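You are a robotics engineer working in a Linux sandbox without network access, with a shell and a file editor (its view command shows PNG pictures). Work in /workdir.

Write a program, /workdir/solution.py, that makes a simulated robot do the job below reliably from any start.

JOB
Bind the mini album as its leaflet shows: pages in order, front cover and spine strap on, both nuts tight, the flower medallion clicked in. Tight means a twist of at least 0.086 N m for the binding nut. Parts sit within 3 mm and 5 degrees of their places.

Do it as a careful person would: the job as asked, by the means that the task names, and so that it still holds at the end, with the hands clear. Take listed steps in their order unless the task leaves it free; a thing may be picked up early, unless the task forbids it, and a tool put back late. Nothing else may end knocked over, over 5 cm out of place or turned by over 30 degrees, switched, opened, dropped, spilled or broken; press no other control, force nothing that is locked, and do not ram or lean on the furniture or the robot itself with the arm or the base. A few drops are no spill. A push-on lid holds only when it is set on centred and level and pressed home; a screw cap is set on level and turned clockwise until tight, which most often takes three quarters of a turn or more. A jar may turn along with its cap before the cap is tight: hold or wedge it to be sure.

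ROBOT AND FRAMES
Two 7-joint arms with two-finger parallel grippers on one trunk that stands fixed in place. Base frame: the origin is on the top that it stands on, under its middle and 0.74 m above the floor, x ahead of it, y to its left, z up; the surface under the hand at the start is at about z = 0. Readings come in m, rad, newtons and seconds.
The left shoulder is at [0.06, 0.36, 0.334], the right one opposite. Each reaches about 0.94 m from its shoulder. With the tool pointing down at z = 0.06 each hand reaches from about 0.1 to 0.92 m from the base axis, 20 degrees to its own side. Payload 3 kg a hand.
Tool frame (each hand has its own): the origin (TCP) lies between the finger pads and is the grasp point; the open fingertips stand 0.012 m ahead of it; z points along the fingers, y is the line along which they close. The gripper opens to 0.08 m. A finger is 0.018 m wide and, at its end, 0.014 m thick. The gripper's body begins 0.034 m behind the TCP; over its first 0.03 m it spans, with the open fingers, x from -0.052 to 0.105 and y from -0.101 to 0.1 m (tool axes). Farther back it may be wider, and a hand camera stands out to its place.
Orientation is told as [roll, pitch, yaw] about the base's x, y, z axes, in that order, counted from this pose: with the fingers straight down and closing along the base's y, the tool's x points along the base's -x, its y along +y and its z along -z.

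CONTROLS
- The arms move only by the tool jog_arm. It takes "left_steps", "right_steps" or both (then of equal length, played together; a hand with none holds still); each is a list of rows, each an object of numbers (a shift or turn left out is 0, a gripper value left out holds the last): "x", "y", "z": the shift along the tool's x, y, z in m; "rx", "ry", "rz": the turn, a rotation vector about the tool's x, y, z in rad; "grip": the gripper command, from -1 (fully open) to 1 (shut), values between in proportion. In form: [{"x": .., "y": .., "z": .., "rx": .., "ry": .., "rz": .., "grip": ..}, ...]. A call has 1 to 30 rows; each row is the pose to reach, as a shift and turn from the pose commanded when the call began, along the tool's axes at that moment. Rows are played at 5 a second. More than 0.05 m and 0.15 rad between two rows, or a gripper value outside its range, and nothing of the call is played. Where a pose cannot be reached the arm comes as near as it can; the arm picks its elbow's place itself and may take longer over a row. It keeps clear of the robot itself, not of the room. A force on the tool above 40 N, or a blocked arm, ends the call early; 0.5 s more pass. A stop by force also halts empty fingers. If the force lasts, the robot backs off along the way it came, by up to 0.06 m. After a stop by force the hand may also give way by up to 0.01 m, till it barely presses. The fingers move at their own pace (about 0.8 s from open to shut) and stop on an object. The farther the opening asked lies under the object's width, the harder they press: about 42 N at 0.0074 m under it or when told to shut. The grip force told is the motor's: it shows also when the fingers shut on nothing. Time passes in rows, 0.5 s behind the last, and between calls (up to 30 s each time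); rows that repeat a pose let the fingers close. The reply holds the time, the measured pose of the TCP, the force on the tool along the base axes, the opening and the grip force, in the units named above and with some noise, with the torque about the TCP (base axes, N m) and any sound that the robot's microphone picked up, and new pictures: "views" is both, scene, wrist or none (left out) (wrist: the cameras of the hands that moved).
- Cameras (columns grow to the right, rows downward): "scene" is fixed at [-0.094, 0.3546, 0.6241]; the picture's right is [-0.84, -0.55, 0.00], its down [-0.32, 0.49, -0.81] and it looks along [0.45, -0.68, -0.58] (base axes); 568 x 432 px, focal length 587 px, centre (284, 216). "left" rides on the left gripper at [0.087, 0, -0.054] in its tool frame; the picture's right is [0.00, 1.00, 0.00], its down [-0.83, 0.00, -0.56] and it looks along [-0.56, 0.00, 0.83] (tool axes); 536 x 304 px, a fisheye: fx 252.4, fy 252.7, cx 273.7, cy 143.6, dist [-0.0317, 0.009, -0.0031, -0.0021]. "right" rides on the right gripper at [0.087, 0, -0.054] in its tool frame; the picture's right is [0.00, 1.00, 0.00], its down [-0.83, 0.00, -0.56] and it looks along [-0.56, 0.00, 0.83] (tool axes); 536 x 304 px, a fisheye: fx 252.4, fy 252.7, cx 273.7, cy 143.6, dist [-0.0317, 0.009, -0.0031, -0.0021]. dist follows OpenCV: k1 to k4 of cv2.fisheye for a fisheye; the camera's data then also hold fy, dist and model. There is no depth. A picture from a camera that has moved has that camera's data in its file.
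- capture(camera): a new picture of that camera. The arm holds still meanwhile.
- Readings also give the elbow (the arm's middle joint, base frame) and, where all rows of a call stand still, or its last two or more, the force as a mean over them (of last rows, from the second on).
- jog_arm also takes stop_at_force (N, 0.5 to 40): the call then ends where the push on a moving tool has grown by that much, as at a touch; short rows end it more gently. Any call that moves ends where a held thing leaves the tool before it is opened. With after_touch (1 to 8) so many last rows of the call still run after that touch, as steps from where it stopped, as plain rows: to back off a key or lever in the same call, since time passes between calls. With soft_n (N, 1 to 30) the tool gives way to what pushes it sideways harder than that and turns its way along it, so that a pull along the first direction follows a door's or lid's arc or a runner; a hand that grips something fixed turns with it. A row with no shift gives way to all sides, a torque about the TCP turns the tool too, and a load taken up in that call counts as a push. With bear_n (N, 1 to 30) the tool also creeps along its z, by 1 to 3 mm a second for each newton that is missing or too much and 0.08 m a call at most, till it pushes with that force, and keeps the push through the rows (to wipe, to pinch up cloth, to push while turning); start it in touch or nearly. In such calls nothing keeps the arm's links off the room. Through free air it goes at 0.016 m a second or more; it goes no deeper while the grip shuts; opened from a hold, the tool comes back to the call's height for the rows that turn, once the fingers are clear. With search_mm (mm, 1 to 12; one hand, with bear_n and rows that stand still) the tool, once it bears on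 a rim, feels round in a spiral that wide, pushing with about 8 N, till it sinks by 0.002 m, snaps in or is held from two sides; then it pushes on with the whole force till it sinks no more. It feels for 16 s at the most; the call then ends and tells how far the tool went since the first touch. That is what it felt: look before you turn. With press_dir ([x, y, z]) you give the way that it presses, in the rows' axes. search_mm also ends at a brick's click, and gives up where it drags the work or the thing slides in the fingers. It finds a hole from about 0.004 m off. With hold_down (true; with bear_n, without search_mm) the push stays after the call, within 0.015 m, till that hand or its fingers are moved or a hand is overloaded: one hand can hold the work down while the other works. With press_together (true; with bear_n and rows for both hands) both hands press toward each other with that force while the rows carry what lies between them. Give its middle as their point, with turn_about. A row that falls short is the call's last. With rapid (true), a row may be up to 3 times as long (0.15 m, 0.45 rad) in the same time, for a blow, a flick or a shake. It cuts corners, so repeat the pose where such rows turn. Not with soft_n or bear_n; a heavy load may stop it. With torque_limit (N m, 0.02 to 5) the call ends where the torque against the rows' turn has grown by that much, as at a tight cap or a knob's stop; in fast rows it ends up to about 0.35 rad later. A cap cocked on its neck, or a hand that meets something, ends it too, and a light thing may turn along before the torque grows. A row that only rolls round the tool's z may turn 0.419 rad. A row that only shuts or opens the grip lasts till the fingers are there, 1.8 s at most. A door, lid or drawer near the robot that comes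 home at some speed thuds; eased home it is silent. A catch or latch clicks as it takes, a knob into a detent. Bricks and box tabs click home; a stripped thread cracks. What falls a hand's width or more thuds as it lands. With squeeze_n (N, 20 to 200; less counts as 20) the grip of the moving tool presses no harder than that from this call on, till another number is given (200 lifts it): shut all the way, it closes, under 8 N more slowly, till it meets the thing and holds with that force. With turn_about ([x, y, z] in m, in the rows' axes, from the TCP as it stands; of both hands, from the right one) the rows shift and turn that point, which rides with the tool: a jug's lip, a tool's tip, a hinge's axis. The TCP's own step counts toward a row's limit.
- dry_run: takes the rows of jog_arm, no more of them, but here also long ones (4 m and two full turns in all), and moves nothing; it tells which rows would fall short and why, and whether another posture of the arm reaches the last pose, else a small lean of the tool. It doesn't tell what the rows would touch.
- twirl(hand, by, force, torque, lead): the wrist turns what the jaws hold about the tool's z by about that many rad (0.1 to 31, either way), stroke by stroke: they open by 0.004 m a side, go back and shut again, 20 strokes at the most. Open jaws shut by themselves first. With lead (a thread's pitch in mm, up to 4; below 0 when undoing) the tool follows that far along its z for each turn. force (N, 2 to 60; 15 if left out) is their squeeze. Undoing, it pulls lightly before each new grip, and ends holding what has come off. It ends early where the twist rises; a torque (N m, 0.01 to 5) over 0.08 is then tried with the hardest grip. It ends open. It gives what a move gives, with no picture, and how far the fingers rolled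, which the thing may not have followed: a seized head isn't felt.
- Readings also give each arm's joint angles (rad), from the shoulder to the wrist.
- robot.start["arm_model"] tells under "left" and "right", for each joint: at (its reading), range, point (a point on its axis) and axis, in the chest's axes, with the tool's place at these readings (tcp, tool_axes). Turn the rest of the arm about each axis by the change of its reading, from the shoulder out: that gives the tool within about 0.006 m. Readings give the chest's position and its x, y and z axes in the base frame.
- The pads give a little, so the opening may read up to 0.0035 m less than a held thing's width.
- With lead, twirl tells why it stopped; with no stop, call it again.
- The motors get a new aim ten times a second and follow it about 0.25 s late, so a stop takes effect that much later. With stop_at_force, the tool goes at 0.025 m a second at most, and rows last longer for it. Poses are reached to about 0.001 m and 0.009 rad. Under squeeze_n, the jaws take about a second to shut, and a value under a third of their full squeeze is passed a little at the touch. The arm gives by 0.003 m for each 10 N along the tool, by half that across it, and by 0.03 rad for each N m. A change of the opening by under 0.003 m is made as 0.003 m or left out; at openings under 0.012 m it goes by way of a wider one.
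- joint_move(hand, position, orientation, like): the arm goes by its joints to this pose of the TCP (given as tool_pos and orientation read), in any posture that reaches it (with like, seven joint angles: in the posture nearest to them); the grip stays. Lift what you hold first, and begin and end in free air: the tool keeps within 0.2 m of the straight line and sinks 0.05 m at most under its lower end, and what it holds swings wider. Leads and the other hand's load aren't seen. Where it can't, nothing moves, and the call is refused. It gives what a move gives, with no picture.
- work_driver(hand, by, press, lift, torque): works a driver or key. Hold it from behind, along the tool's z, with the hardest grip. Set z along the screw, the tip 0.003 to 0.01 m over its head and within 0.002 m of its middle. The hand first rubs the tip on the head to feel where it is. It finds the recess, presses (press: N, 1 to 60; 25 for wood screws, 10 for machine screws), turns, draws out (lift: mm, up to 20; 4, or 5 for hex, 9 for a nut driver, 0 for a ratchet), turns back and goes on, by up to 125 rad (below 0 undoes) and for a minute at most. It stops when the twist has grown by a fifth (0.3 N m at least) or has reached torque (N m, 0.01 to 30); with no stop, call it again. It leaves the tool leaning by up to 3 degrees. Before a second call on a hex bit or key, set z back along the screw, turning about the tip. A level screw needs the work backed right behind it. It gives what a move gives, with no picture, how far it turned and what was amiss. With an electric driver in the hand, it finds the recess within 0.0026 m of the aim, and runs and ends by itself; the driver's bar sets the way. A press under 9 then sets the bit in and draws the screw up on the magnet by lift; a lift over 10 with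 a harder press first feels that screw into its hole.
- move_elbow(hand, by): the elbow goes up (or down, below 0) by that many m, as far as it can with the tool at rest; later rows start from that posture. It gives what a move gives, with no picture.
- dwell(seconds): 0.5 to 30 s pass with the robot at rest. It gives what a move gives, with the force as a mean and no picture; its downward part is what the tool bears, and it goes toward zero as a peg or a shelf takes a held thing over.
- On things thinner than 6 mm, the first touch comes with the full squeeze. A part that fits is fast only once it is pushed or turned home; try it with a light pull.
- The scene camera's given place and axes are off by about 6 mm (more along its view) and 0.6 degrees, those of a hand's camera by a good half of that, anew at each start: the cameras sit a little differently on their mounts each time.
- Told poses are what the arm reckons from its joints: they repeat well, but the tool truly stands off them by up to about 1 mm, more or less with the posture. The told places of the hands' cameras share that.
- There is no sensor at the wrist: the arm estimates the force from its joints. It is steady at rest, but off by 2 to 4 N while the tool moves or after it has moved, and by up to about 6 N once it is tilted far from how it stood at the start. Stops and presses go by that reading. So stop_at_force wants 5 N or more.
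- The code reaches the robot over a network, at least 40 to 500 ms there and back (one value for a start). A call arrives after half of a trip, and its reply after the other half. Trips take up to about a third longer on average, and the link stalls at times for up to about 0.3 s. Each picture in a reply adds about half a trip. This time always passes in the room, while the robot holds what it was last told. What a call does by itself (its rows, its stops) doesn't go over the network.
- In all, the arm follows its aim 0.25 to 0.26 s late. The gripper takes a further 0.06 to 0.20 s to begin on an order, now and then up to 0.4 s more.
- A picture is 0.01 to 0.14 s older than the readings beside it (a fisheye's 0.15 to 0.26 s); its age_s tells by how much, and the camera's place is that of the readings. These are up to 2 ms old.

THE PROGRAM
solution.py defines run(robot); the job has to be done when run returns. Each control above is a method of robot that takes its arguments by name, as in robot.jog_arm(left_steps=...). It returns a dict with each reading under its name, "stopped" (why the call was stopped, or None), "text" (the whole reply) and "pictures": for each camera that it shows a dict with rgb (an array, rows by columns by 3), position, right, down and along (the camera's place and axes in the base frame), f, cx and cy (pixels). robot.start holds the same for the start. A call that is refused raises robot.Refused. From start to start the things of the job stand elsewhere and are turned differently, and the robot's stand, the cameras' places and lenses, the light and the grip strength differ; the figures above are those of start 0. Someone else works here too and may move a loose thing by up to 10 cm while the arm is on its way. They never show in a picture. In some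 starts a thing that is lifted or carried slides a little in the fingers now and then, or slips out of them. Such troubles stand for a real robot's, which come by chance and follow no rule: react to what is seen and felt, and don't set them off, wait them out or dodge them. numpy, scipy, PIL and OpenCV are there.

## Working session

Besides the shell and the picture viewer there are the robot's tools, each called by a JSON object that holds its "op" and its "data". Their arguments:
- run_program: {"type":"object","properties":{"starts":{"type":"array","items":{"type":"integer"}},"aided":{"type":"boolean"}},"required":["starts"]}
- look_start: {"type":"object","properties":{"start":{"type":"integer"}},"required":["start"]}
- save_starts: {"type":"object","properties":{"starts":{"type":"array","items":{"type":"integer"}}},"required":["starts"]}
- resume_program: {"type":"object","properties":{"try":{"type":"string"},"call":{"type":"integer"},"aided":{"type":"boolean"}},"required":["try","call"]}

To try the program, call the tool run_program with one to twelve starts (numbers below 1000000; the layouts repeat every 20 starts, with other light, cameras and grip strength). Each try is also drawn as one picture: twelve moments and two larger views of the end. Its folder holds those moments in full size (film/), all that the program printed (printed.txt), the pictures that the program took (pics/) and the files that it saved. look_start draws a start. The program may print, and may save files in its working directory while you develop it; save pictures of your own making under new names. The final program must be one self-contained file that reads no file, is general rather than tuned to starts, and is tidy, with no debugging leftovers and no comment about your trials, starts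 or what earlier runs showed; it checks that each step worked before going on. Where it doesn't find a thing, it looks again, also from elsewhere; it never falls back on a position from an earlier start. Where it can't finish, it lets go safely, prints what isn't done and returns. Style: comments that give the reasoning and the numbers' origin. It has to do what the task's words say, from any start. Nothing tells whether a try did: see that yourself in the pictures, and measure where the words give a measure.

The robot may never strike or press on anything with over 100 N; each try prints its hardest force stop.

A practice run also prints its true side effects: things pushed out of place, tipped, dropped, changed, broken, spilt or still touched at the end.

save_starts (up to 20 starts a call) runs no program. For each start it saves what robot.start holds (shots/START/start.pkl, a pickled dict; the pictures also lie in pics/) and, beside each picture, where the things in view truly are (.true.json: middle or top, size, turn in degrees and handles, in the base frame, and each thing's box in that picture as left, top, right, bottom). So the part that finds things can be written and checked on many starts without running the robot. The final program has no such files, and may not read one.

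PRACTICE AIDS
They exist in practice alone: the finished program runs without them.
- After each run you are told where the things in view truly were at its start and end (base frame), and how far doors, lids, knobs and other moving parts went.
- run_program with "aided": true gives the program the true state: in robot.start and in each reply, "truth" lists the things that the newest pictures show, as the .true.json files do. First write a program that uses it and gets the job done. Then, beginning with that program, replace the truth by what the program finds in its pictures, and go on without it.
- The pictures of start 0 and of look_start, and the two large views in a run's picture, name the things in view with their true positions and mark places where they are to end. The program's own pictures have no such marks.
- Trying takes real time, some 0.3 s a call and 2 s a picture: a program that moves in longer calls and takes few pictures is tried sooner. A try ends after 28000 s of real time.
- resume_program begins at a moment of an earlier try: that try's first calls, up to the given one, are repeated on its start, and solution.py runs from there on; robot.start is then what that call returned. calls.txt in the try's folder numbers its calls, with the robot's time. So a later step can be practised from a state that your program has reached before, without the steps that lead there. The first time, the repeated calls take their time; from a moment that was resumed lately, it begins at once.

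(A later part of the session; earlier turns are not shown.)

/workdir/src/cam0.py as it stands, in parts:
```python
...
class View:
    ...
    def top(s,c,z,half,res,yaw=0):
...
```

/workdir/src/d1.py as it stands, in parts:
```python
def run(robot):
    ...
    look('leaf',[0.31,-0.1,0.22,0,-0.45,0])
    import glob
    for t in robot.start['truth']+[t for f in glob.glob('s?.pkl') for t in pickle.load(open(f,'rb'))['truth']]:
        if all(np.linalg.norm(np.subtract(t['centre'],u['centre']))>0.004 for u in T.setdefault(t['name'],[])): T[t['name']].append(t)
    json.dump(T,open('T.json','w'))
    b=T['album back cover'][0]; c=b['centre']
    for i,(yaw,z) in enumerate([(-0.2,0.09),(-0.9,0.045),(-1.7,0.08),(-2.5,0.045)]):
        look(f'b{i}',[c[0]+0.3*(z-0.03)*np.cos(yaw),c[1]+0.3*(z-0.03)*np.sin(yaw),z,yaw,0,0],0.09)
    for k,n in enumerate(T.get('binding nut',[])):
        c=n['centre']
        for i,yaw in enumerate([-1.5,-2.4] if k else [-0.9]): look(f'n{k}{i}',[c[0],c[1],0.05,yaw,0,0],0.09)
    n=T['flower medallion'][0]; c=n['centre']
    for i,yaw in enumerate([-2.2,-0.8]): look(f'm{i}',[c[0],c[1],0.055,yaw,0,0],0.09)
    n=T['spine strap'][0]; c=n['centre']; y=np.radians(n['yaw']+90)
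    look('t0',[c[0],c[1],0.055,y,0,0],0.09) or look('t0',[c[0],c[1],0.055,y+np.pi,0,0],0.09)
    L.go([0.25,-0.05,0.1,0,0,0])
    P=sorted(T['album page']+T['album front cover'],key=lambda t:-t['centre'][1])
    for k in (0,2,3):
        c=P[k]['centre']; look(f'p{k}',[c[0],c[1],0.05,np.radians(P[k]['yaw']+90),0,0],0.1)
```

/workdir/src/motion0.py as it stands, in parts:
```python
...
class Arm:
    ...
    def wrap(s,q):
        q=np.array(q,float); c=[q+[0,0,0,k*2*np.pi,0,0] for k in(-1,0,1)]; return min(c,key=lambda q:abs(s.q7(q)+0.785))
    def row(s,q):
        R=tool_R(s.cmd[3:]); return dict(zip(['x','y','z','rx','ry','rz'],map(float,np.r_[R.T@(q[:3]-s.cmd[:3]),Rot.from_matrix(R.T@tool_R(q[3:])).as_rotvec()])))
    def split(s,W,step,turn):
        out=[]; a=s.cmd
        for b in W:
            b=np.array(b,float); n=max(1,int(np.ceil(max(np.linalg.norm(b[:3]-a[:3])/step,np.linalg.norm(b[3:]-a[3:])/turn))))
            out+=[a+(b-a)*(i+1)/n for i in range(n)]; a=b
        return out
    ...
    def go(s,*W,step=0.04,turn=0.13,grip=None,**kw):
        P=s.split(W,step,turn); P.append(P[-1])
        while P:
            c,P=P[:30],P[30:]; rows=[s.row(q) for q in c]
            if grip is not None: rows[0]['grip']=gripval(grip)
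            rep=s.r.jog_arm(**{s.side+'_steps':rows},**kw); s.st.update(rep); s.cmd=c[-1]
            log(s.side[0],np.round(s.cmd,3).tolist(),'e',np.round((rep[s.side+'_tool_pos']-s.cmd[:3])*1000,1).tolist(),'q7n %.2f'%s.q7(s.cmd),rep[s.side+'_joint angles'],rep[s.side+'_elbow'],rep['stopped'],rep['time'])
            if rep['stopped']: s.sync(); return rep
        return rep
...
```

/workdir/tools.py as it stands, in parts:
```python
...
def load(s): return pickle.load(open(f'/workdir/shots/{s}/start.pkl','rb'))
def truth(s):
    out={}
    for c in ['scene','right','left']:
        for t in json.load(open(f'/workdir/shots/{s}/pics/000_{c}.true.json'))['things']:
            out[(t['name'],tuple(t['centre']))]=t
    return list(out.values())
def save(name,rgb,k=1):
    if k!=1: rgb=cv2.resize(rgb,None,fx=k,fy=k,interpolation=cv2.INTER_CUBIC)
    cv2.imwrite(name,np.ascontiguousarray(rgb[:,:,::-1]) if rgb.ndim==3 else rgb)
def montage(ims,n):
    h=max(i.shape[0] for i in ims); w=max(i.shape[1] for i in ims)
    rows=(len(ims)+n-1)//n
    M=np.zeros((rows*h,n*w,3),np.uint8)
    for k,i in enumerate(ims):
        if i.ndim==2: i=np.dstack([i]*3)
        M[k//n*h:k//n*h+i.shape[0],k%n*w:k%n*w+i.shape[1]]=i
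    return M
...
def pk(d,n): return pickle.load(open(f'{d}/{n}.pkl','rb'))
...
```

View /workdir/v/a.png

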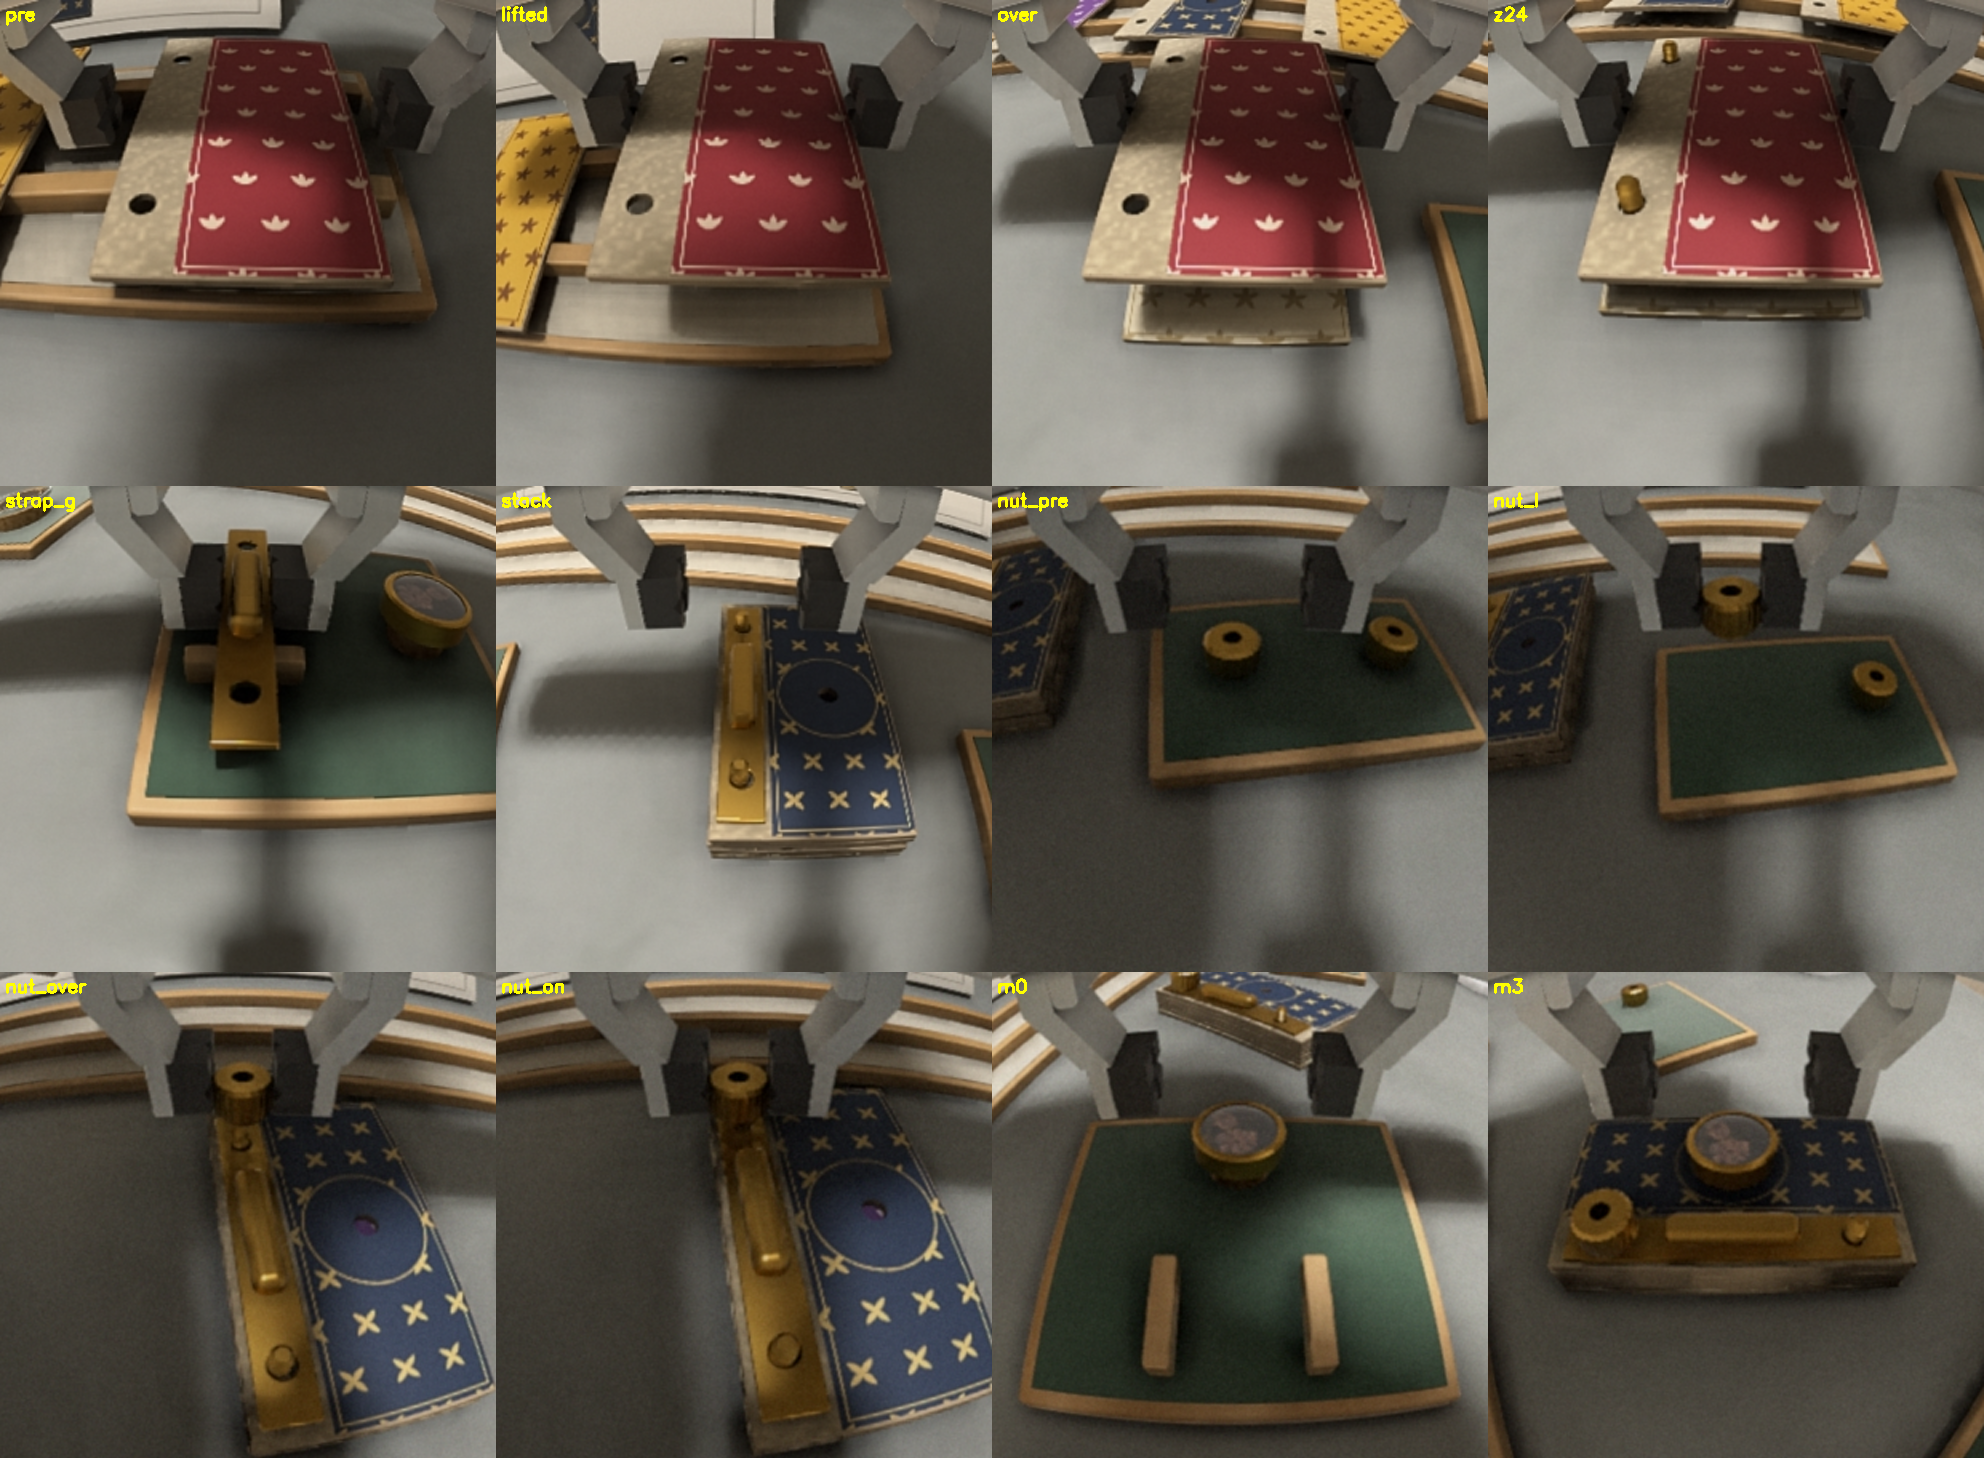

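```bash
cd /workdir && sed -n '60,82p' runs/007_start18/calls.txt | cut -c1-170; cat runs/007_start18/printed.txt | tail -12 | cut -c1-250; sed -n 1,60p src/lib1.py; grep -n "" runs/005_start18/calls.txt | cut -c1-120 | head -30
```

```text
60 121.9 s jog_arm
61 124.3 s jog_arm
62 128.0 s jog_arm
63 131.0 s jog_arm
64 132.4 s jog_arm
65 132.7 s capture
66 134.7 s jog_arm
67 137.9 s jog_arm
68 138.2 s capture
69 140.2 s jog_arm
70 140.4 s capture
71 142.6 s jog_arm
72 143.8 s jog_arm
73 144.1 s capture
74 145.5 s jog_arm
75 146.7 s jog_arm
76 147.9 s jog_arm
77 149.1 s jog_arm
78 150.3 s jog_arm
79 151.5 s jog_arm
80 151.8 s capture
l [ 0.203 -0.205  0.04 ] e [-0.6 -0.5  0. ] [-2.  1.  0.] F [ 0.9 -0.7  0.9] None 132.4
l [ 0.203  -0.205   0.0235] e [ 0.  -0.2 -0.1] [-2.  1.  2.] F [ 0.7 -0.3  2.2] None 134.7
 grip 0 0.0151 20.1 None
l [ 0.203 -0.205  0.06 ] e [ 0.   0.  -0.4] [-2.  1.  2.] F [1.  1.5 0.2] None 140.2
l [ 0.2608 -0.0898  0.06  ] e [-0.3 -0.1  0.2] [-2. -0.  2.] F [-0.6  0.1  1.7] None 142.6
l [ 0.2608 -0.0898  0.045 ] e [ 0.1 -0.4 -0.4] [-2.  1.  0.] F [ 0.3 -1.1  0.6] None 143.8
l [ 0.2608 -0.0898  0.041 ] e [-0.3 -0.4 -0.4] [-2.  1.  2.] F [ 0.5 -1.   0.6] None 145.5
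l [ 0.2608 -0.0898  0.04  ] e [-0.1 -0.4  0.2] [-2.  1.  2.] F [ 0.7 -0.8  0.9] None 146.7
l [ 0.2608 -0.0898  0.039 ] e [ 0.  -0.5 -0.4] [-2. -0.  2.] F [ 0.8 -1.   0.2] None 147.9
l [ 0.2608 -0.0898  0.038 ] e [ 0.1 -0.6  0.1] [-2.  1.  2.] F [ 1.1 -0.8  1.4] None 149.1
l [ 0.2608 -0.0898  0.037 ] e [ 0.2 -0.7  1.1] [-2.  1.  0.] F [ 0.8 -0.1  3.9] None 150.3
l [ 0.2608 -0.0898  0.036 ] e [ 0.3 -0.6  2.2] [-2.  0.  0.] F [0.5 0.6 6.4] None 151.5
import numpy as np, cv2, pickle
from scipy.spatial.transform import Rotation as Rot
R0=np.diag([-1.,1,-1])
def rpy(o): return Rot.from_euler('xyz',o).as_matrix()@R0
def down(yaw,pitch=0): return Rot.from_euler('ZY',[yaw,pitch]).as_matrix()@R0
def gripval(w): return float(np.clip(1-2*w/0.08,-1,1))
def brief(rep,side):
    return ' ; '.join(l for l in rep['text'].split('\n') if l and not l.startswith(('left' if side=='right' else 'right','chest',side+'_elbow',side+'_joint',side+' joints')))
class Arm:
    def __init__(s,robot,side,st):
        s.r=robot; s.side=side; s.st=st; s.sync()
    def sync(s): s.cp=s.p; s.cR=s.R
    def upd(s,rep):
        s.st.update(rep)
        for t in rep.get('truth',[]) or []: s.st.setdefault('seen',[]).append(t)
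        return rep
    @property
    def p(s): return np.array(s.st[s.side+'_tool_pos'])
    @property
    def R(s): return rpy(s.st[s.side+'_orientation'])
    @property
    def F(s): return np.array(s.st[s.side+'_contact_force'])
    def jog(s,rows,**kw):
        return s.upd(s.r.jog_arm(**{s.side+'_steps':rows},**kw))
    def rows(s,p,R,step=0.03,turn=0.12,grip=None,hold=1):
        d=s.cR.T@(np.array(p)-s.cp); rv=Rot.from_matrix(s.cR.T@R).as_rotvec()
        n=min(29,max(1,int(np.ceil(max(np.linalg.norm(d)/step,np.linalg.norm(rv)/turn)))))
        rows=[]
        for i in list(range(1,n+1))+[n]*hold:
            a=i/n; r=dict(zip(['x','y','z','rx','ry','rz'],map(float,np.r_[d*a,rv*a])))
            if grip is not None: r['grip']=grip
            rows.append(r)
        return rows
    def go(s,p,R=None,step=0.03,turn=0.12,grip=None,hold=1,say=True,**kw):
        R=s.cR if R is None else R
        rep=s.jog(s.rows(p,R,step,turn,grip,hold),**kw)
        s.cp=np.array(p,float); s.cR=R
        if say or rep['stopped']: print(s.side[0],np.round(p,4),'e',np.round((s.p-s.cp)*1000,1),np.round(Rot.from_matrix(s.R@R.T).as_rotvec()*1000),'F',s.F,rep['stopped'],rep['time'])
        if rep['stopped']: s.sync()
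        return rep
    def grip(s,w,n=4,**kw):
        rep=s.jog([{'grip':gripval(w)}]*n,**kw); print(' grip',w,rep[s.side+'_opening'],rep[s.side+'_finger_force'],rep['stopped']); return rep
    def cap(s,name,cam=None):
        cam=cam or s.side
        rep=s.r.capture(camera=cam); s.upd(rep)
        pickle.dump({k:v for k,v in rep.items()},open(name+'.pkl','wb'))
        return rep['pictures'][cam]
1:1 2.7 s jog_arm
2:2 5.1 s jog_arm
3:3 7.1 s jog_arm
4:4 8.3 s jog_arm
5:5 9.5 s jog_arm
6:6 10.7 s jog_arm
7:7 11.9 s jog_arm
8:8 13.1 s jog_arm
9:9 14.4 s jog_arm
10:10 15.6 s jog_arm
11:11 16.8 s jog_arm
12:12 18.0 s jog_arm
13:13 19.2 s jog_arm
14:14 20.4 s jog_arm
15:15 21.6 s jog_arm
16:16 22.8 s jog_arm
17:17 24.0 s jog_arm
18:18 25.2 s jog_arm
19:19 26.5 s jog_arm
20:20 27.7 s jog_arm
21:21 28.9 s jog_arm
22:22 30.1 s jog_arm
23:23 31.3 s jog_arm
24:24 31.6 s capture
25:25 35.0 s jog_arm
26:26 35.2 s capture
27:27 37.2 s jog_arm
28:28 37.5 s capture
29:29 40.0 s jog_arm
30:30 41.2 s jog_arm
```

```bash
cd /workdir && cat > t2.py <<'E'
from tools import *
exec(open('src/cam0.py').read())
ims=[]
d='runs/015_start12'; T=json.load(open(d+'/T.json'))
P=sorted(T['album page']+T['album front cover'],key=lambda t:-t['centre'][1])
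for n,t,z in [('b1',T['album back cover'][0],.0027),('p0',P[0],.0184),('p2',P[2],.019),('p3',P[3],.0184)]:
    v=View(pk(d,n)['pic']); im,_=v.top(t['centre'],z,(0.058,0.036),0.00015,np.radians(t['yaw']+90)); 
    im=np.clip(im*(170/np.percentile(im,90)),0,255).astype(np.uint8); ims.append(im)
save('v/a.png',montage(ims,4))
E
python t2.py
```

```text
(no output)
```

View /workdir/v/a.png

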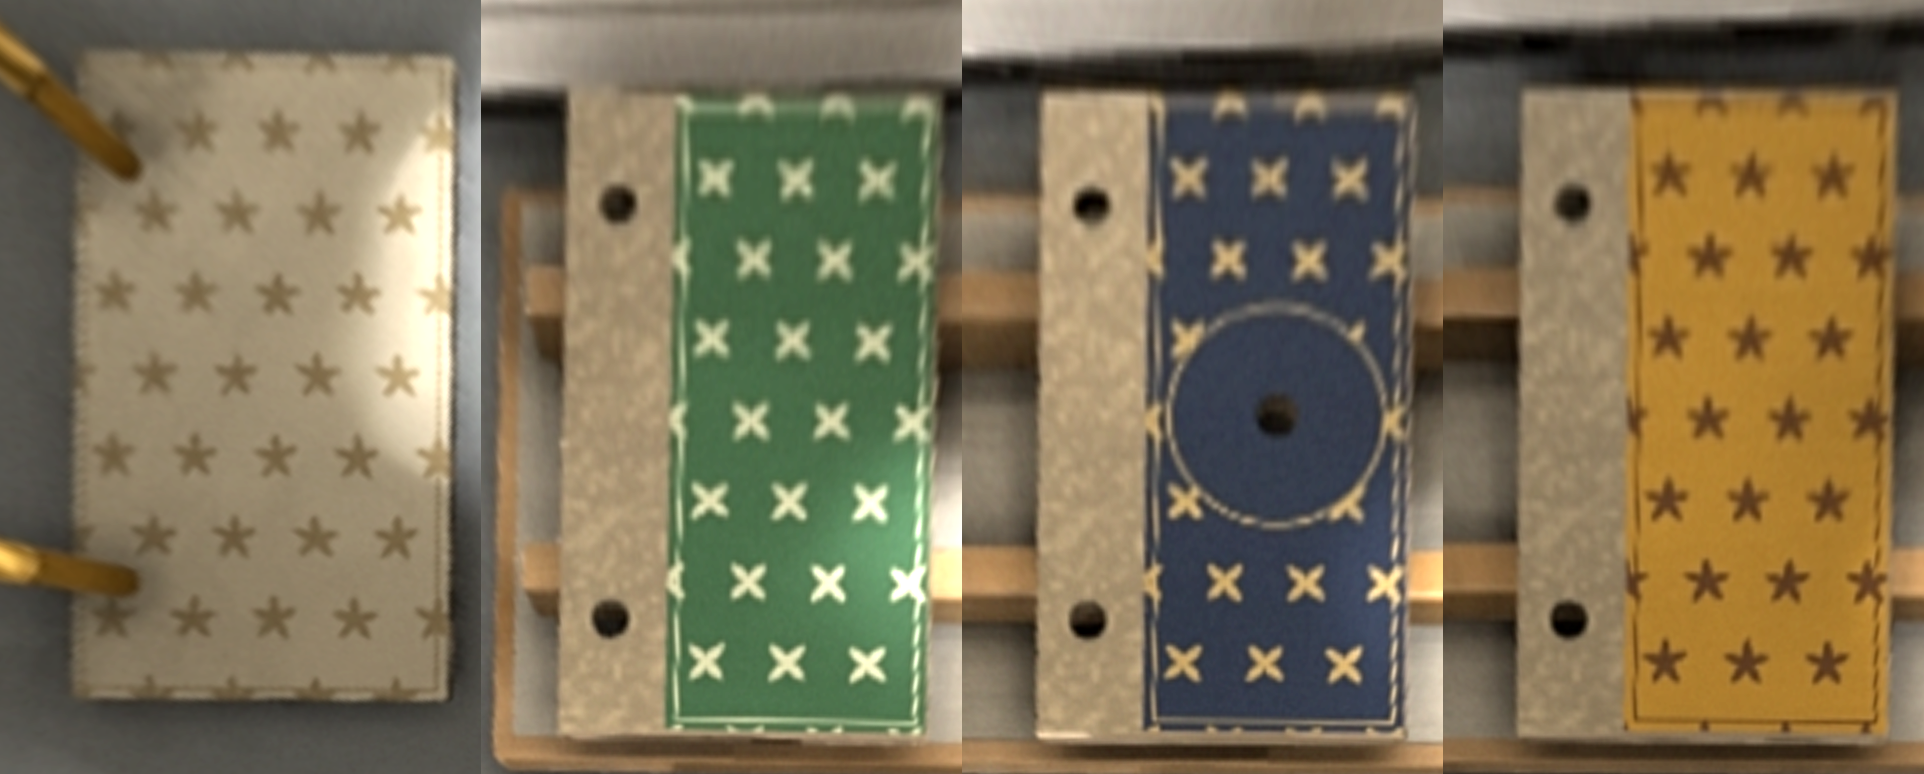

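```bash
cd /workdir && cat > src/ik0.py <<'E'
class Chain:
    def __init__(s,m,chest):
        s.at=np.array(m['at']); s.ax=np.array(m['axis']); s.ax/=np.linalg.norm(s.ax,axis=1)[:,None]; s.pt=np.array(m['point'])+chest; s.lim=np.array(m['range'])
        s.tcp=np.array(m['tcp'])+chest; s.R=np.array(m['tool_axes']).T
    def fk(s,q):
        R=np.eye(3); t=np.zeros(3); A=[];P=[]
        for a,p,r in zip(s.ax,s.pt,Rot.from_rotvec(s.ax*(q-s.at)[:,None]).as_matrix()):
            A.append(R@a); P.append(R@p+t); t=R@(p-r@p)+t; R=R@r
        return R@s.tcp+t,R@s.R,np.array(A),np.array(P)
    def ik(s,p,R,yaw):
        sg=s.ax[0][2]; d=p[:2]-s.pt[0][:2]; az=np.arctan2(d[1],d[0])
        q=np.array([sg*az,0.3,0,2.0,0,1.0,sg*(az-yaw)]); f=[0,1,3,4,5,6]
        for i in range(40):
            t,M,A,P=s.fk(q); e=np.r_[p-t,Rot.from_matrix(R@M.T).as_rotvec()]
            if np.linalg.norm(e)<1e-3: return q
            J=np.c_[np.cross(A,t-P),A].T[:,f]
            dq=np.linalg.solve(J.T@J+1e-4*np.eye(6),J.T@e); q[f]+=dq*min(1,0.5/np.abs(dq).max())
        return None
E
python - <<'E'
from tools import *
from scipy.spatial.transform import Rotation as Rot
exec(open('src/ik0.py').read())
R0=np.diag([-1.,1,-1])
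def tool_R(a): return Rot.from_euler('ZYX',a).as_matrix()@R0
s=load(0)
for side in('left','right'):
    c=Chain(s['arm_model'][side],np.array(s['chest position']))
    print(side,c.ik(np.array(s[side+'_tool_pos']),tool_R([0,0,0]),0).round(2),s[side+'_joint angles'])
c=Chain(s['arm_model']['right'],np.array(s['chest position']))
for r in (.14,.17,.2,.24,.28,.32):
    print(r,[ (lambda q: None if q is None else q[[1,3,5]].round(2).tolist())(c.ik(np.array([.06+r,-.36,.024]),tool_R([0,p,0]),0)) for p in (0,.3,.55)])
N=[];G={}
for L in range(20):
    T=truth(L); G[L]={n:[t['centre']+[t['yaw']] for t in T if t['name']==n] for n in ('album back cover','binding nut','spine strap','flower medallion','album page','album front cover')}
T=json.load(open('runs/015_start12/T.json')); G[12]['binding nut']=[t['centre']+[t['yaw']] for t in T['binding nut']]
open('src/G.py','w').write('G='+repr(G)+'\n')
E
```

```text
left [0.65 0.55 0.   1.35 0.   1.24 0.65] [0.592, 0.546, 0.072, 1.353, -0.04, 1.244, 0.667]
right [-0.48 -0.61  0.    2.78  0.    0.97 -0.48] [-0.546, -0.611, 0.07, 2.78, 0.049, 0.972, -0.517]
0.14 [[0.38, 3.34, -0.58], [0.1, 3.25, 0.1], [0.14, 3.09, 0.46]]
0.17 [[0.28, 3.29, -0.43], [0.11, 3.17, 0.17], [0.16, 3.01, 0.52]]
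0.2 [[0.24, 3.22, -0.32], [0.13, 3.08, 0.23], [0.19, 2.93, 0.57]]
0.24 [[0.22, 3.13, -0.21], [0.17, 2.97, 0.3], [0.24, 2.81, 0.64]]
0.28 [[0.24, 3.02, -0.12], [0.22, 2.86, 0.37], [0.29, 2.69, 0.71]]
0.32 [[0.26, 2.91, -0.03], [0.27, 2.74, 0.44], [0.35, 2.56, 0.78]]
```

```bash
cd /workdir && cat > src/r1.py <<'E'
def run(robot):
    st=dict(robot.start); R=Arm(robot,'right',st); L=Arm(robot,'left',st)
    for A in (R,L): A.ch=Chain(st['arm_model'][A.side],np.array(st['chest position']))
    q=R.cmd.copy(); q[2]=0.55; R.go(q,[0.36,-0.36,0.55,0,0,0])
    q=L.cmd.copy(); q[2]=0.55; L.go(q,[0.36,0.36,0.55,0,0,0])
    out=open('reach.txt','w')
    def test(A,p,yaw,pitch):
        q=A.wrap(np.r_[p,yaw,pitch,0]); j=A.ch.ik(q[:3],tool_R(q[3:]),q[3])
        if j is None: return 'x'
        m=np.minimum(j-A.ch.lim[:,0],A.ch.lim[:,1]-j)
        if m[6]<0.25: return '7'
        if m[3]<0.03 or j[3]<0.4: return '4'
        if m.min()<0.03: return 'j'
        a=np.r_[0.36,A.base[1]*0.4,0.25,A.cmd[3:]]; b=q.copy(); b[2]=0.14; c=(a+b)/2; c[:2]=[max(c[0],0.3),b[1]*0.7+0.3*a[1]]; c[3:]=b[3:]
        t=robot.dry_run(**{A.side+'_steps':[A.row(x) for x in A.split([a,c,b,q],1,1.2)]})['text']
        return 'O' if 'fall short' not in t else 'b' if 'body' in t else 'a' if 'other arm' in t else '?'
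    Y=np.radians(np.arange(-180,180,30))
    for k,g in G.items():
        items=[('nut',n,(0,0.3,0.55)) for n in sorted(g['binding nut'],key=lambda n:n[1])[:2 if k in(0,14,19) else 1]]+[('alb',n,(0,)) for n in g['album back cover']]+[('str',n,(0,)) for n in g['spine strap']]
        for nm,n,PP in items:
            print(k,nm,'%.2f %.2f'%(n[0],n[1]),(n[3]+90+180)%360-180,*[A.side[0]+':'+' '.join(''.join(test(A,np.r_[n[:2],0.024],y,p) for y in Y) for p in PP) for A in (L,R)],file=out,flush=True)
E
cat src/motion0.py src/ik0.py src/G.py src/r1.py > solution.py
```

```text
(no output)
```

{"op": "run_program", "data": {"starts": [0], "aided": true}}

```text
start 0: the program ran to its end; ended at 396 s after 1397 calls; force stops 0; side effects: none; picture: runs/016_start0/film.png
truly, at the start (base frame, m): album back cover middle [0.261, -0.221, 0.012], turned 97.0 degrees; album page middle [0.434, -0.427, 0.017], turned -88.0 degrees; album page middle [0.425, -0.075, 0.017], turned -88.0 degrees; album page middle [0.432, -0.339, 0.017], turned -88.0 degrees; album page middle [0.427, -0.163, 0.017], turned -88.0 degrees; album front cover middle [0.429, -0.251, 0.018], turned -88.0 degrees; spine strap middle [0.203, -0.059, 0.021], turned -65.0 degrees; binding nut middle [0.224, -0.385, 0.014], turned 112.0 degrees; binding nut middle [0.225, -0.431, 0.014], turned 112.0 degrees; flower medallion middle [0.224, -0.105, 0.02], turned -65.0 degrees; album leaflet middle [0.617, -0.204, 0.133], turned -90.0 degrees; nut board middle [0.233, -0.408, 0.004], turned -68.0 degrees; brush glue middle [0.445, 0.07, 0.068], turned -90.0 degrees; page board middle [0.429, -0.251, 0.008], turned -88.0 degrees; navy card back middle [0.452, 0.14, 0.019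], turned -90.0 degrees; inked core middle [0.38, 0.07, 0.02], turned -90.0 degrees
truly, at the end (base frame, m): album back cover middle [0.261, -0.221, 0.012], turned 97.0 degrees; album page middle [0.434, -0.427, 0.017], turned -88.0 degrees; album page middle [0.425, -0.075, 0.017], turned -88.0 degrees; album page middle [0.432, -0.339, 0.017], turned -88.0 degrees; album page middle [0.427, -0.163, 0.017], turned -88.0 degrees; album front cover middle [0.429, -0.251, 0.018], turned -88.0 degrees; spine strap middle [0.203, -0.059, 0.021], turned -65.0 degrees; binding nut middle [0.224, -0.385, 0.014], turned 112.0 degrees; binding nut middle [0.225, -0.431, 0.014], turned 112.0 degrees; flower medallion middle [0.224, -0.105, 0.02], turned -65.0 degrees; album leaflet middle [0.617, -0.204, 0.133], turned -90.0 degrees
```

```bash
cd /workdir && echo "cols: yaw -180..150 step 30; pitches 0 .3 .55"; cat runs/016_start0/reach.txt
```

```text
cols: yaw -180..150 step 30; pitches 0 .3 .55
0 nut 0.23 -0.43 -158.0 l:xxxxxxxxxxxx ?xxxxxx?77?? ?xxxxxx?77?? r:774444444444 744444444444 7444OOO44444
0 nut 0.22 -0.39 -158.0 l:???????77??? ??xxxx??77?? ?xxxxx??77?? r:477444444444 474444444444 774444444444
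0 alb 0.26 -0.22 -173.0 l:????????77?? r:447744444444
0 str 0.20 -0.06 25.0 l:????????77?? r:Obb77OOOOOOO
1 nut 0.21 -0.28 -165.0 l:???????77??? ????????77?? ????????77?? r:447744444444 447444444444 447444444444
1 alb 0.27 -0.12 168.0 l:????????77?? r:Obb77OOOOOOO
1 str 0.23 0.05 7.0 l:????????77?? r:Obb77OOOOOOO
2 nut 0.12 -0.22 -166.0 l:???????77??? ????????77?? ????????7??? r:444774444444 444744444444 444744444444
2 alb 0.16 -0.08 -4.0 l:???????77??? r:Obb77OOOOOOO
2 str 0.16 0.06 21.0 l:????????77?? r:Obbb77OOOOOO
3 nut 0.28 -0.29 79.0 l:????????77?? ?????????7?? ?????????7?? r:447744444444 447?bOOOOO?? ?77bOOOOOOb?
3 alb 0.27 -0.09 -24.0 l:????????77?? r:Obb77OOOOOOO
3 str 0.30 0.08 -7.0 l:????????77?? r:Obb77OOOOOOO
4 nut 0.29 -0.30 -179.0 l:????????77?? ?????????7?? ???xx????7?? r:477744444444 47?bOOOOOO?? 47?bOOOOOOb?
4 alb 0.24 -0.13 13.0 l:????????77?? r:Obb77OOOOOOO
4 str 0.16 0.03 28.0 l:????????77?? r:Obbb77OOOOOO
5 nut 0.10 -0.20 -35.0 l:???????77??? ????????77?? ????????7??? r:444477444444 444774444444 444774444444
5 alb 0.19 -0.06 -12.0 l:????????77?? r:Obb77OOOOOOO
5 str 0.13 0.09 -3.0 l:444444477744 r:Obbb77OOOOOO
6 nut 0.19 -0.28 156.0 l:???????77??? ????????77?? ????????77?? r:447744444444 447444444444 447444444444
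6 alb 0.20 -0.08 29.0 l:????????77?? r:Obb77OOOOOOO
6 str 0.22 0.08 -10.0 l:????????77?? r:Obb77OOOOOOO
7 alb 0.23 -0.12 -2.0 l:????????77?? r:Obb77OOOOOOO
7 str 0.21 0.07 -36.0 l:????????77?? r:Obb77OOOOOOO
8 alb 0.24 -0.08 8.0 l:????????77?? r:Obb77OOOOOOO
8 str 0.20 0.09 -3.0 l:????????77?? r:Obb77OOOOOOO
9 nut 0.24 -0.30 100.0 l:????????77?? ????????77?? ???xx????7?? r:447744444444 477b444444?? 4774bOOOO?44
9 alb 0.23 -0.10 73.0 l:????????77?? r:Obb77OOOOOOO
9 str 0.20 0.11 -26.0 l:????????77?? r:Oab77OOOOOOO
10 nut 0.24 -0.33 -149.0 l:???????77??? ????????77?? ??xxxx??77?? r:477444444444 474444444444 47444OOOb444
10 alb 0.26 -0.17 2.0 l:????????77?? r:447744444444
10 str 0.26 -0.02 21.0 l:????????77?? r:Obb77OOOOOOO
11 alb 0.19 -0.07 -25.0 l:????????77?? r:Obb77OOOOOOO
11 str 0.17 0.09 8.0 l:????????77?? r:Obbb77OOOOOO
12 nut 0.20 -0.26 177.0 l:???????77??? ????????77?? ????????77?? r:447744444444 447444444444 447444444444
12 alb 0.13 -0.08 -108.0 l:???????77??? r:bbbb77bbb?b?
12 str 0.19 0.12 -20.0 l:444444447744 r:aab777aaaaaa
13 nut 0.11 -0.23 145.0 l:???????77??? ????????77?? ????????7??? r:444774444444 444744444444 444744444444
13 alb 0.18 -0.07 -162.0 l:????????77?? r:Obb77OOOOOOO
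13 str 0.20 0.09 -26.0 l:????????77?? r:Obb77OOOOOOO
14 nut 0.22 -0.54 166.0 l:xxxxxxxxxxxx xxxxxxxxxxxx xxxxxxxxxxxx r:744444444447 bbbOOOO?bb47 bb?OOOOObb47
14 nut 0.22 -0.51 -102.0 l:xxxxxxxxxxxx xxxxxxxxxxxx xxxxxxxxxxxx r:774444444444 7bbO44Obbb44 7b?OOOOOb447
14 alb 0.23 -0.32 -94.0 l:???????77??? r:477444444444
14 str 0.24 -0.14 27.0 l:????????77?? r:Obb77OOOOOOO
15 nut 0.20 -0.30 129.0 l:???????77??? ????????77?? ????????77?? r:447744444444 447444444444 477444444444
15 alb 0.29 -0.17 -5.0 l:????????77?? r:Ob77OOOOOOOO
15 str 0.15 -0.03 4.0 l:???????77??? r:Obb77OOOOOOO
16 nut 0.28 -0.28 156.0 l:????????77?? ?????????7?? ?????????7?? r:447744444444 447?bOOOOO?? ?47bOOOOOOb?
16 alb 0.28 -0.11 -9.0 l:????????77?? r:Obb77OOOOOOO
16 str 0.25 0.05 4.0 l:????????77?? r:Obb77OOOOOOO
17 nut 0.27 -0.27 168.0 l:????????77?? ?????????7?? ?????????7?? r:447744444444 447?bOOOOO?? 447?OOOOOO??
17 alb 0.28 -0.13 1.0 l:????????77?? r:Obb77OOOOOOO
17 str 0.18 0.01 -14.0 l:????????77?? r:Obb77OOOOOOO
18 nut 0.21 -0.25 -173.0 l:???????77??? ????????77?? ????????77?? r:447744444444 447444444444 447444OOOO44
18 alb 0.23 -0.12 8.0 l:????????77?? r:Obb77OOOOOOO
18 str 0.18 0.07 17.0 l:????????77?? r:Obb77OOOOOOO
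19 nut 0.12 -0.22 176.0 l:???????77??? ????????77?? ????????7??? r:444774444444 444744444444 444744444444
19 nut 0.12 -0.17 176.0 l:???????77??? ????????77?? ????????7??? r:444774444444 ??47??444444 444744OOOOO?
19 alb 0.16 -0.08 10.0 l:???????77??? r:Obb77OOOOOOO
19 str 0.17 0.12 -20.0 l:444444447744 r:aabb77aaaaaa
```

```bash
cd /workdir && cat runs/016_start0/log.txt | cut -c1-300; sed -n 1,8p runs/016_start0/calls.txt
```

```text
r [0.36, -0.36, 0.55, 0.0, 0.0, 0.0] e [-0.6, 0.0, -0.3] q7n -0.00 [-0.463, -0.798, 0.262, 2.178, 0.188, 1.742, -0.246] [-0.083, -0.2651, 0.6119] None 3.1
l [0.36, 0.36, 0.55, 0.0, 0.0, 0.0] e [268.5, -427.9, -65.2] q7n 0.00 [0.63, 0.826, 0.052, 0.412, -0.042, 1.906, 0.654] [0.29, 0.1869, 0.4881] None 5.4
1 3.1 s jog_arm
2 5.4 s jog_arm
3 5.8 s dry_run
4 6.2 s dry_run
5 6.5 s dry_run
6 6.8 s dry_run
7 7.1 s dry_run
8 7.4 s dry_run
```

```bash
cd /workdir && sed -i 's/q=L.cmd.copy(); q\[2\]=0.55; L.go(q,\[0.36,0.36,0.55,0,0,0\])/q=L.cmd.copy(); q[2]=0.36; L.go(q,[0.4,0.2,0.4,0,0,0],[0.36,0.36,0.5,0,0,0])/; s/for A in (L,R)\],file/for A in (L,)],file/' src/r1.py && cat src/motion0.py src/ik0.py src/G.py src/r1.py > solution.py
```

```text
(no output)
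```

{"op": "run_program", "data": {"starts": [0], "aided": true}}

```text
start 0: the program ran to its end; ended at 255 s after 887 calls; force stops 0; side effects: none; picture: runs/017_start0/film.png
truly, at the start (base frame, m): album back cover middle [0.261, -0.221, 0.012], turned 97.0 degrees; album page middle [0.434, -0.427, 0.017], turned -88.0 degrees; album page middle [0.425, -0.075, 0.017], turned -88.0 degrees; album page middle [0.432, -0.339, 0.017], turned -88.0 degrees; album page middle [0.427, -0.163, 0.017], turned -88.0 degrees; album front cover middle [0.429, -0.251, 0.018], turned -88.0 degrees; spine strap middle [0.203, -0.059, 0.021], turned -65.0 degrees; binding nut middle [0.224, -0.385, 0.014], turned 112.0 degrees; binding nut middle [0.225, -0.431, 0.014], turned 112.0 degrees; flower medallion middle [0.224, -0.105, 0.02], turned -65.0 degrees; album leaflet middle [0.617, -0.204, 0.133], turned -90.0 degrees; nut board middle [0.233, -0.408, 0.004], turned -68.0 degrees; brush glue middle [0.445, 0.07, 0.068], turned -90.0 degrees; page board middle [0.429, -0.251, 0.008], turned -88.0 degrees; navy card back middle [0.452, 0.14, 0.019], turned -90.0 degrees; inked core middle [0.38, 0.07, 0.02], turned -90.0 degrees
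truly, at the end (base frame, m): album back cover middle [0.261, -0.221, 0.012], turned 97.0 degrees; album page middle [0.434, -0.427, 0.017], turned -88.0 degrees; album page middle [0.425, -0.075, 0.017], turned -88.0 degrees; album page middle [0.432, -0.339, 0.017], turned -88.0 degrees; album page middle [0.427, -0.163, 0.017], turned -88.0 degrees; album front cover middle [0.429, -0.251, 0.018], turned -88.0 degrees; spine strap middle [0.203, -0.059, 0.021], turned -65.0 degrees; binding nut middle [0.224, -0.385, 0.014], turned 112.0 degrees; binding nut middle [0.225, -0.431, 0.014], turned 112.0 degrees; flower medallion middle [0.224, -0.105, 0.02], turned -65.0 degrees
```

```bash
cd /workdir && cat runs/017_start0/log.txt | cut -c1-200; cat runs/017_start0/reach.txt
```

```text
r [0.36, -0.36, 0.55, 0.0, 0.0, 0.0] e [-0.6, 0.0, -0.3] q7n -0.00 [-0.463, -0.798, 0.262, 2.178, 0.188, 1.742, -0.246] [-0.083, -0.2651, 0.6119] None 3.1
l [0.36, 0.36, 0.5, 0.0, 0.0, 0.0] e [-0.2, 0.4, 0.2] q7n 0.00 [0.344, -0.827, -0.215, 2.337, -0.155, 1.62, 0.192] [-0.102, 0.4369, 0.6071] None 7.4
0 nut 0.23 -0.43 -158.0 l:xxxxxxxxxxxx axxxxxxa77ba axxxxxxO77ba
0 nut 0.22 -0.39 -158.0 l:aaaaaaa77bbb aaxxxxaa77bb axxxxxOO77ba
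0 alb 0.26 -0.22 -173.0 l:OOOOOOOO77bb
0 str 0.20 -0.06 25.0 l:OOOOOOOO77bb
1 nut 0.21 -0.28 -165.0 l:aaaaaaa77bbb aaaaaabb77bb aaaaaOOO77?b
1 alb 0.27 -0.12 168.0 l:OOOOOOOO77bb
1 str 0.23 0.05 7.0 l:OOOOOOOO77bb
2 nut 0.12 -0.22 -166.0 l:aaaaaaa77bbb aaaaaaab77bb aaaaaaaO7?b?
2 alb 0.16 -0.08 -4.0 l:OOOOOOO77bbb
2 str 0.16 0.06 21.0 l:OOOOOOOO77bb
3 nut 0.28 -0.29 79.0 l:OOOOOOOO77bb OaaOOOOOO7bb aaaaOOOOO7??
3 alb 0.27 -0.09 -24.0 l:OOOOOOOO77bb
3 str 0.30 0.08 -7.0 l:OOOOOOOO77bb
4 nut 0.29 -0.30 -179.0 l:OOOOOOOO77bb OaaOOOOOO7bb aaaxxOOOO7??
4 alb 0.24 -0.13 13.0 l:OOOOOOOO77bb
4 str 0.16 0.03 28.0 l:OOOOOOOO77bb
5 nut 0.10 -0.20 -35.0 l:aaaaaaa77bbb aaaaaaaO77b? aaaaaabO7???
5 alb 0.19 -0.06 -12.0 l:OOOOOOOO77bb
5 str 0.13 0.09 -3.0 l:444444477744
6 nut 0.19 -0.28 156.0 l:aaaaaaa77bbb aaaaaaab77bb aaaaaabb77??
6 alb 0.20 -0.08 29.0 l:OOOOOOOO77bb
6 str 0.22 0.08 -10.0 l:OOOOOOOO77bb
7 alb 0.23 -0.12 -2.0 l:OOOOOOOO77bb
7 str 0.21 0.07 -36.0 l:OOOOOOOO77bb
8 alb 0.24 -0.08 8.0 l:OOOOOOOO77bb
8 str 0.20 0.09 -3.0 l:OOOOOOOO77bb
9 nut 0.24 -0.30 100.0 l:aaaaaaaa77bb aaaaaOOO77bb aaaxxOOOO7??
9 alb 0.23 -0.10 73.0 l:OOOOOOOO77bb
9 str 0.20 0.11 -26.0 l:OOOOOOOO77bb
10 nut 0.24 -0.33 -149.0 l:aaaaaaa77bbb aaaaaObb77bb aaxxxxOO77b?
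10 alb 0.26 -0.17 2.0 l:OOOOOOOO77bb
10 str 0.26 -0.02 21.0 l:OOOOOOOO77bb
11 alb 0.19 -0.07 -25.0 l:OOOOOOOO77bb
11 str 0.17 0.09 8.0 l:OOOOOOOO77bb
12 nut 0.20 -0.26 177.0 l:aaaaaaa77bbb aaaaaabb77bb aaaaabOO77??
12 alb 0.13 -0.08 -108.0 l:OOOOOOO77bbb
12 str 0.19 0.12 -20.0 l:444444447744
13 nut 0.11 -0.23 145.0 l:aaaaaaa77bbb aaaaaaab77bb aaaaaaaa7???
13 alb 0.18 -0.07 -162.0 l:OOOOOOOO77bb
13 str 0.20 0.09 -26.0 l:OOOOOOOO77bb
14 nut 0.22 -0.54 166.0 l:xxxxxxxxxxxx xxxxxxxxxxxx xxxxxxxxxxxx
14 nut 0.22 -0.51 -102.0 l:xxxxxxxxxxxx xxxxxxxxxxxx xxxxxxxxxxxx
14 alb 0.23 -0.32 -94.0 l:aaaaaaa77bbb
14 str 0.24 -0.14 27.0 l:OOOOOOOO77bb
15 nut 0.20 -0.30 129.0 l:aaaaaaa77bbb aaaaaaaa77bb aaaaaObb77??
15 alb 0.29 -0.17 -5.0 l:OOOOOOOO77bb
15 str 0.15 -0.03 4.0 l:OOOOOOO77bbb
16 nut 0.28 -0.28 156.0 l:OOOOOOOO77bb OaaOOOOOO7bb aaaaOOOOO7?b
16 alb 0.28 -0.11 -9.0 l:OOOOOOOO77bb
16 str 0.25 0.05 4.0 l:OOOOOOOO77bb
17 nut 0.27 -0.27 168.0 l:OOOOOOOO77bb OaaaOOOOO7bb aaaaOOOOO7?b
17 alb 0.28 -0.13 1.0 l:OOOOOOOO77bb
17 str 0.18 0.01 -14.0 l:OOOOOOOO77bb
18 nut 0.21 -0.25 -173.0 l:OOObbbb77bbb aaaaabOb77bb aaaaaOOO77??
18 alb 0.23 -0.12 8.0 l:OOOOOOOO77bb
18 str 0.18 0.07 17.0 l:OOOOOOOO77bb
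19 nut 0.12 -0.22 176.0 l:aaaaaaa77bbb aaaaaaab77bb aaaaaabb7?b?
19 nut 0.12 -0.17 176.0 l:bOOOObb77bbb aaaaabOO77bb baaaabOO7???
19 alb 0.16 -0.08 10.0 l:OOOOOOO77bbb
19 str 0.17 0.12 -20.0 l:444444447744
```

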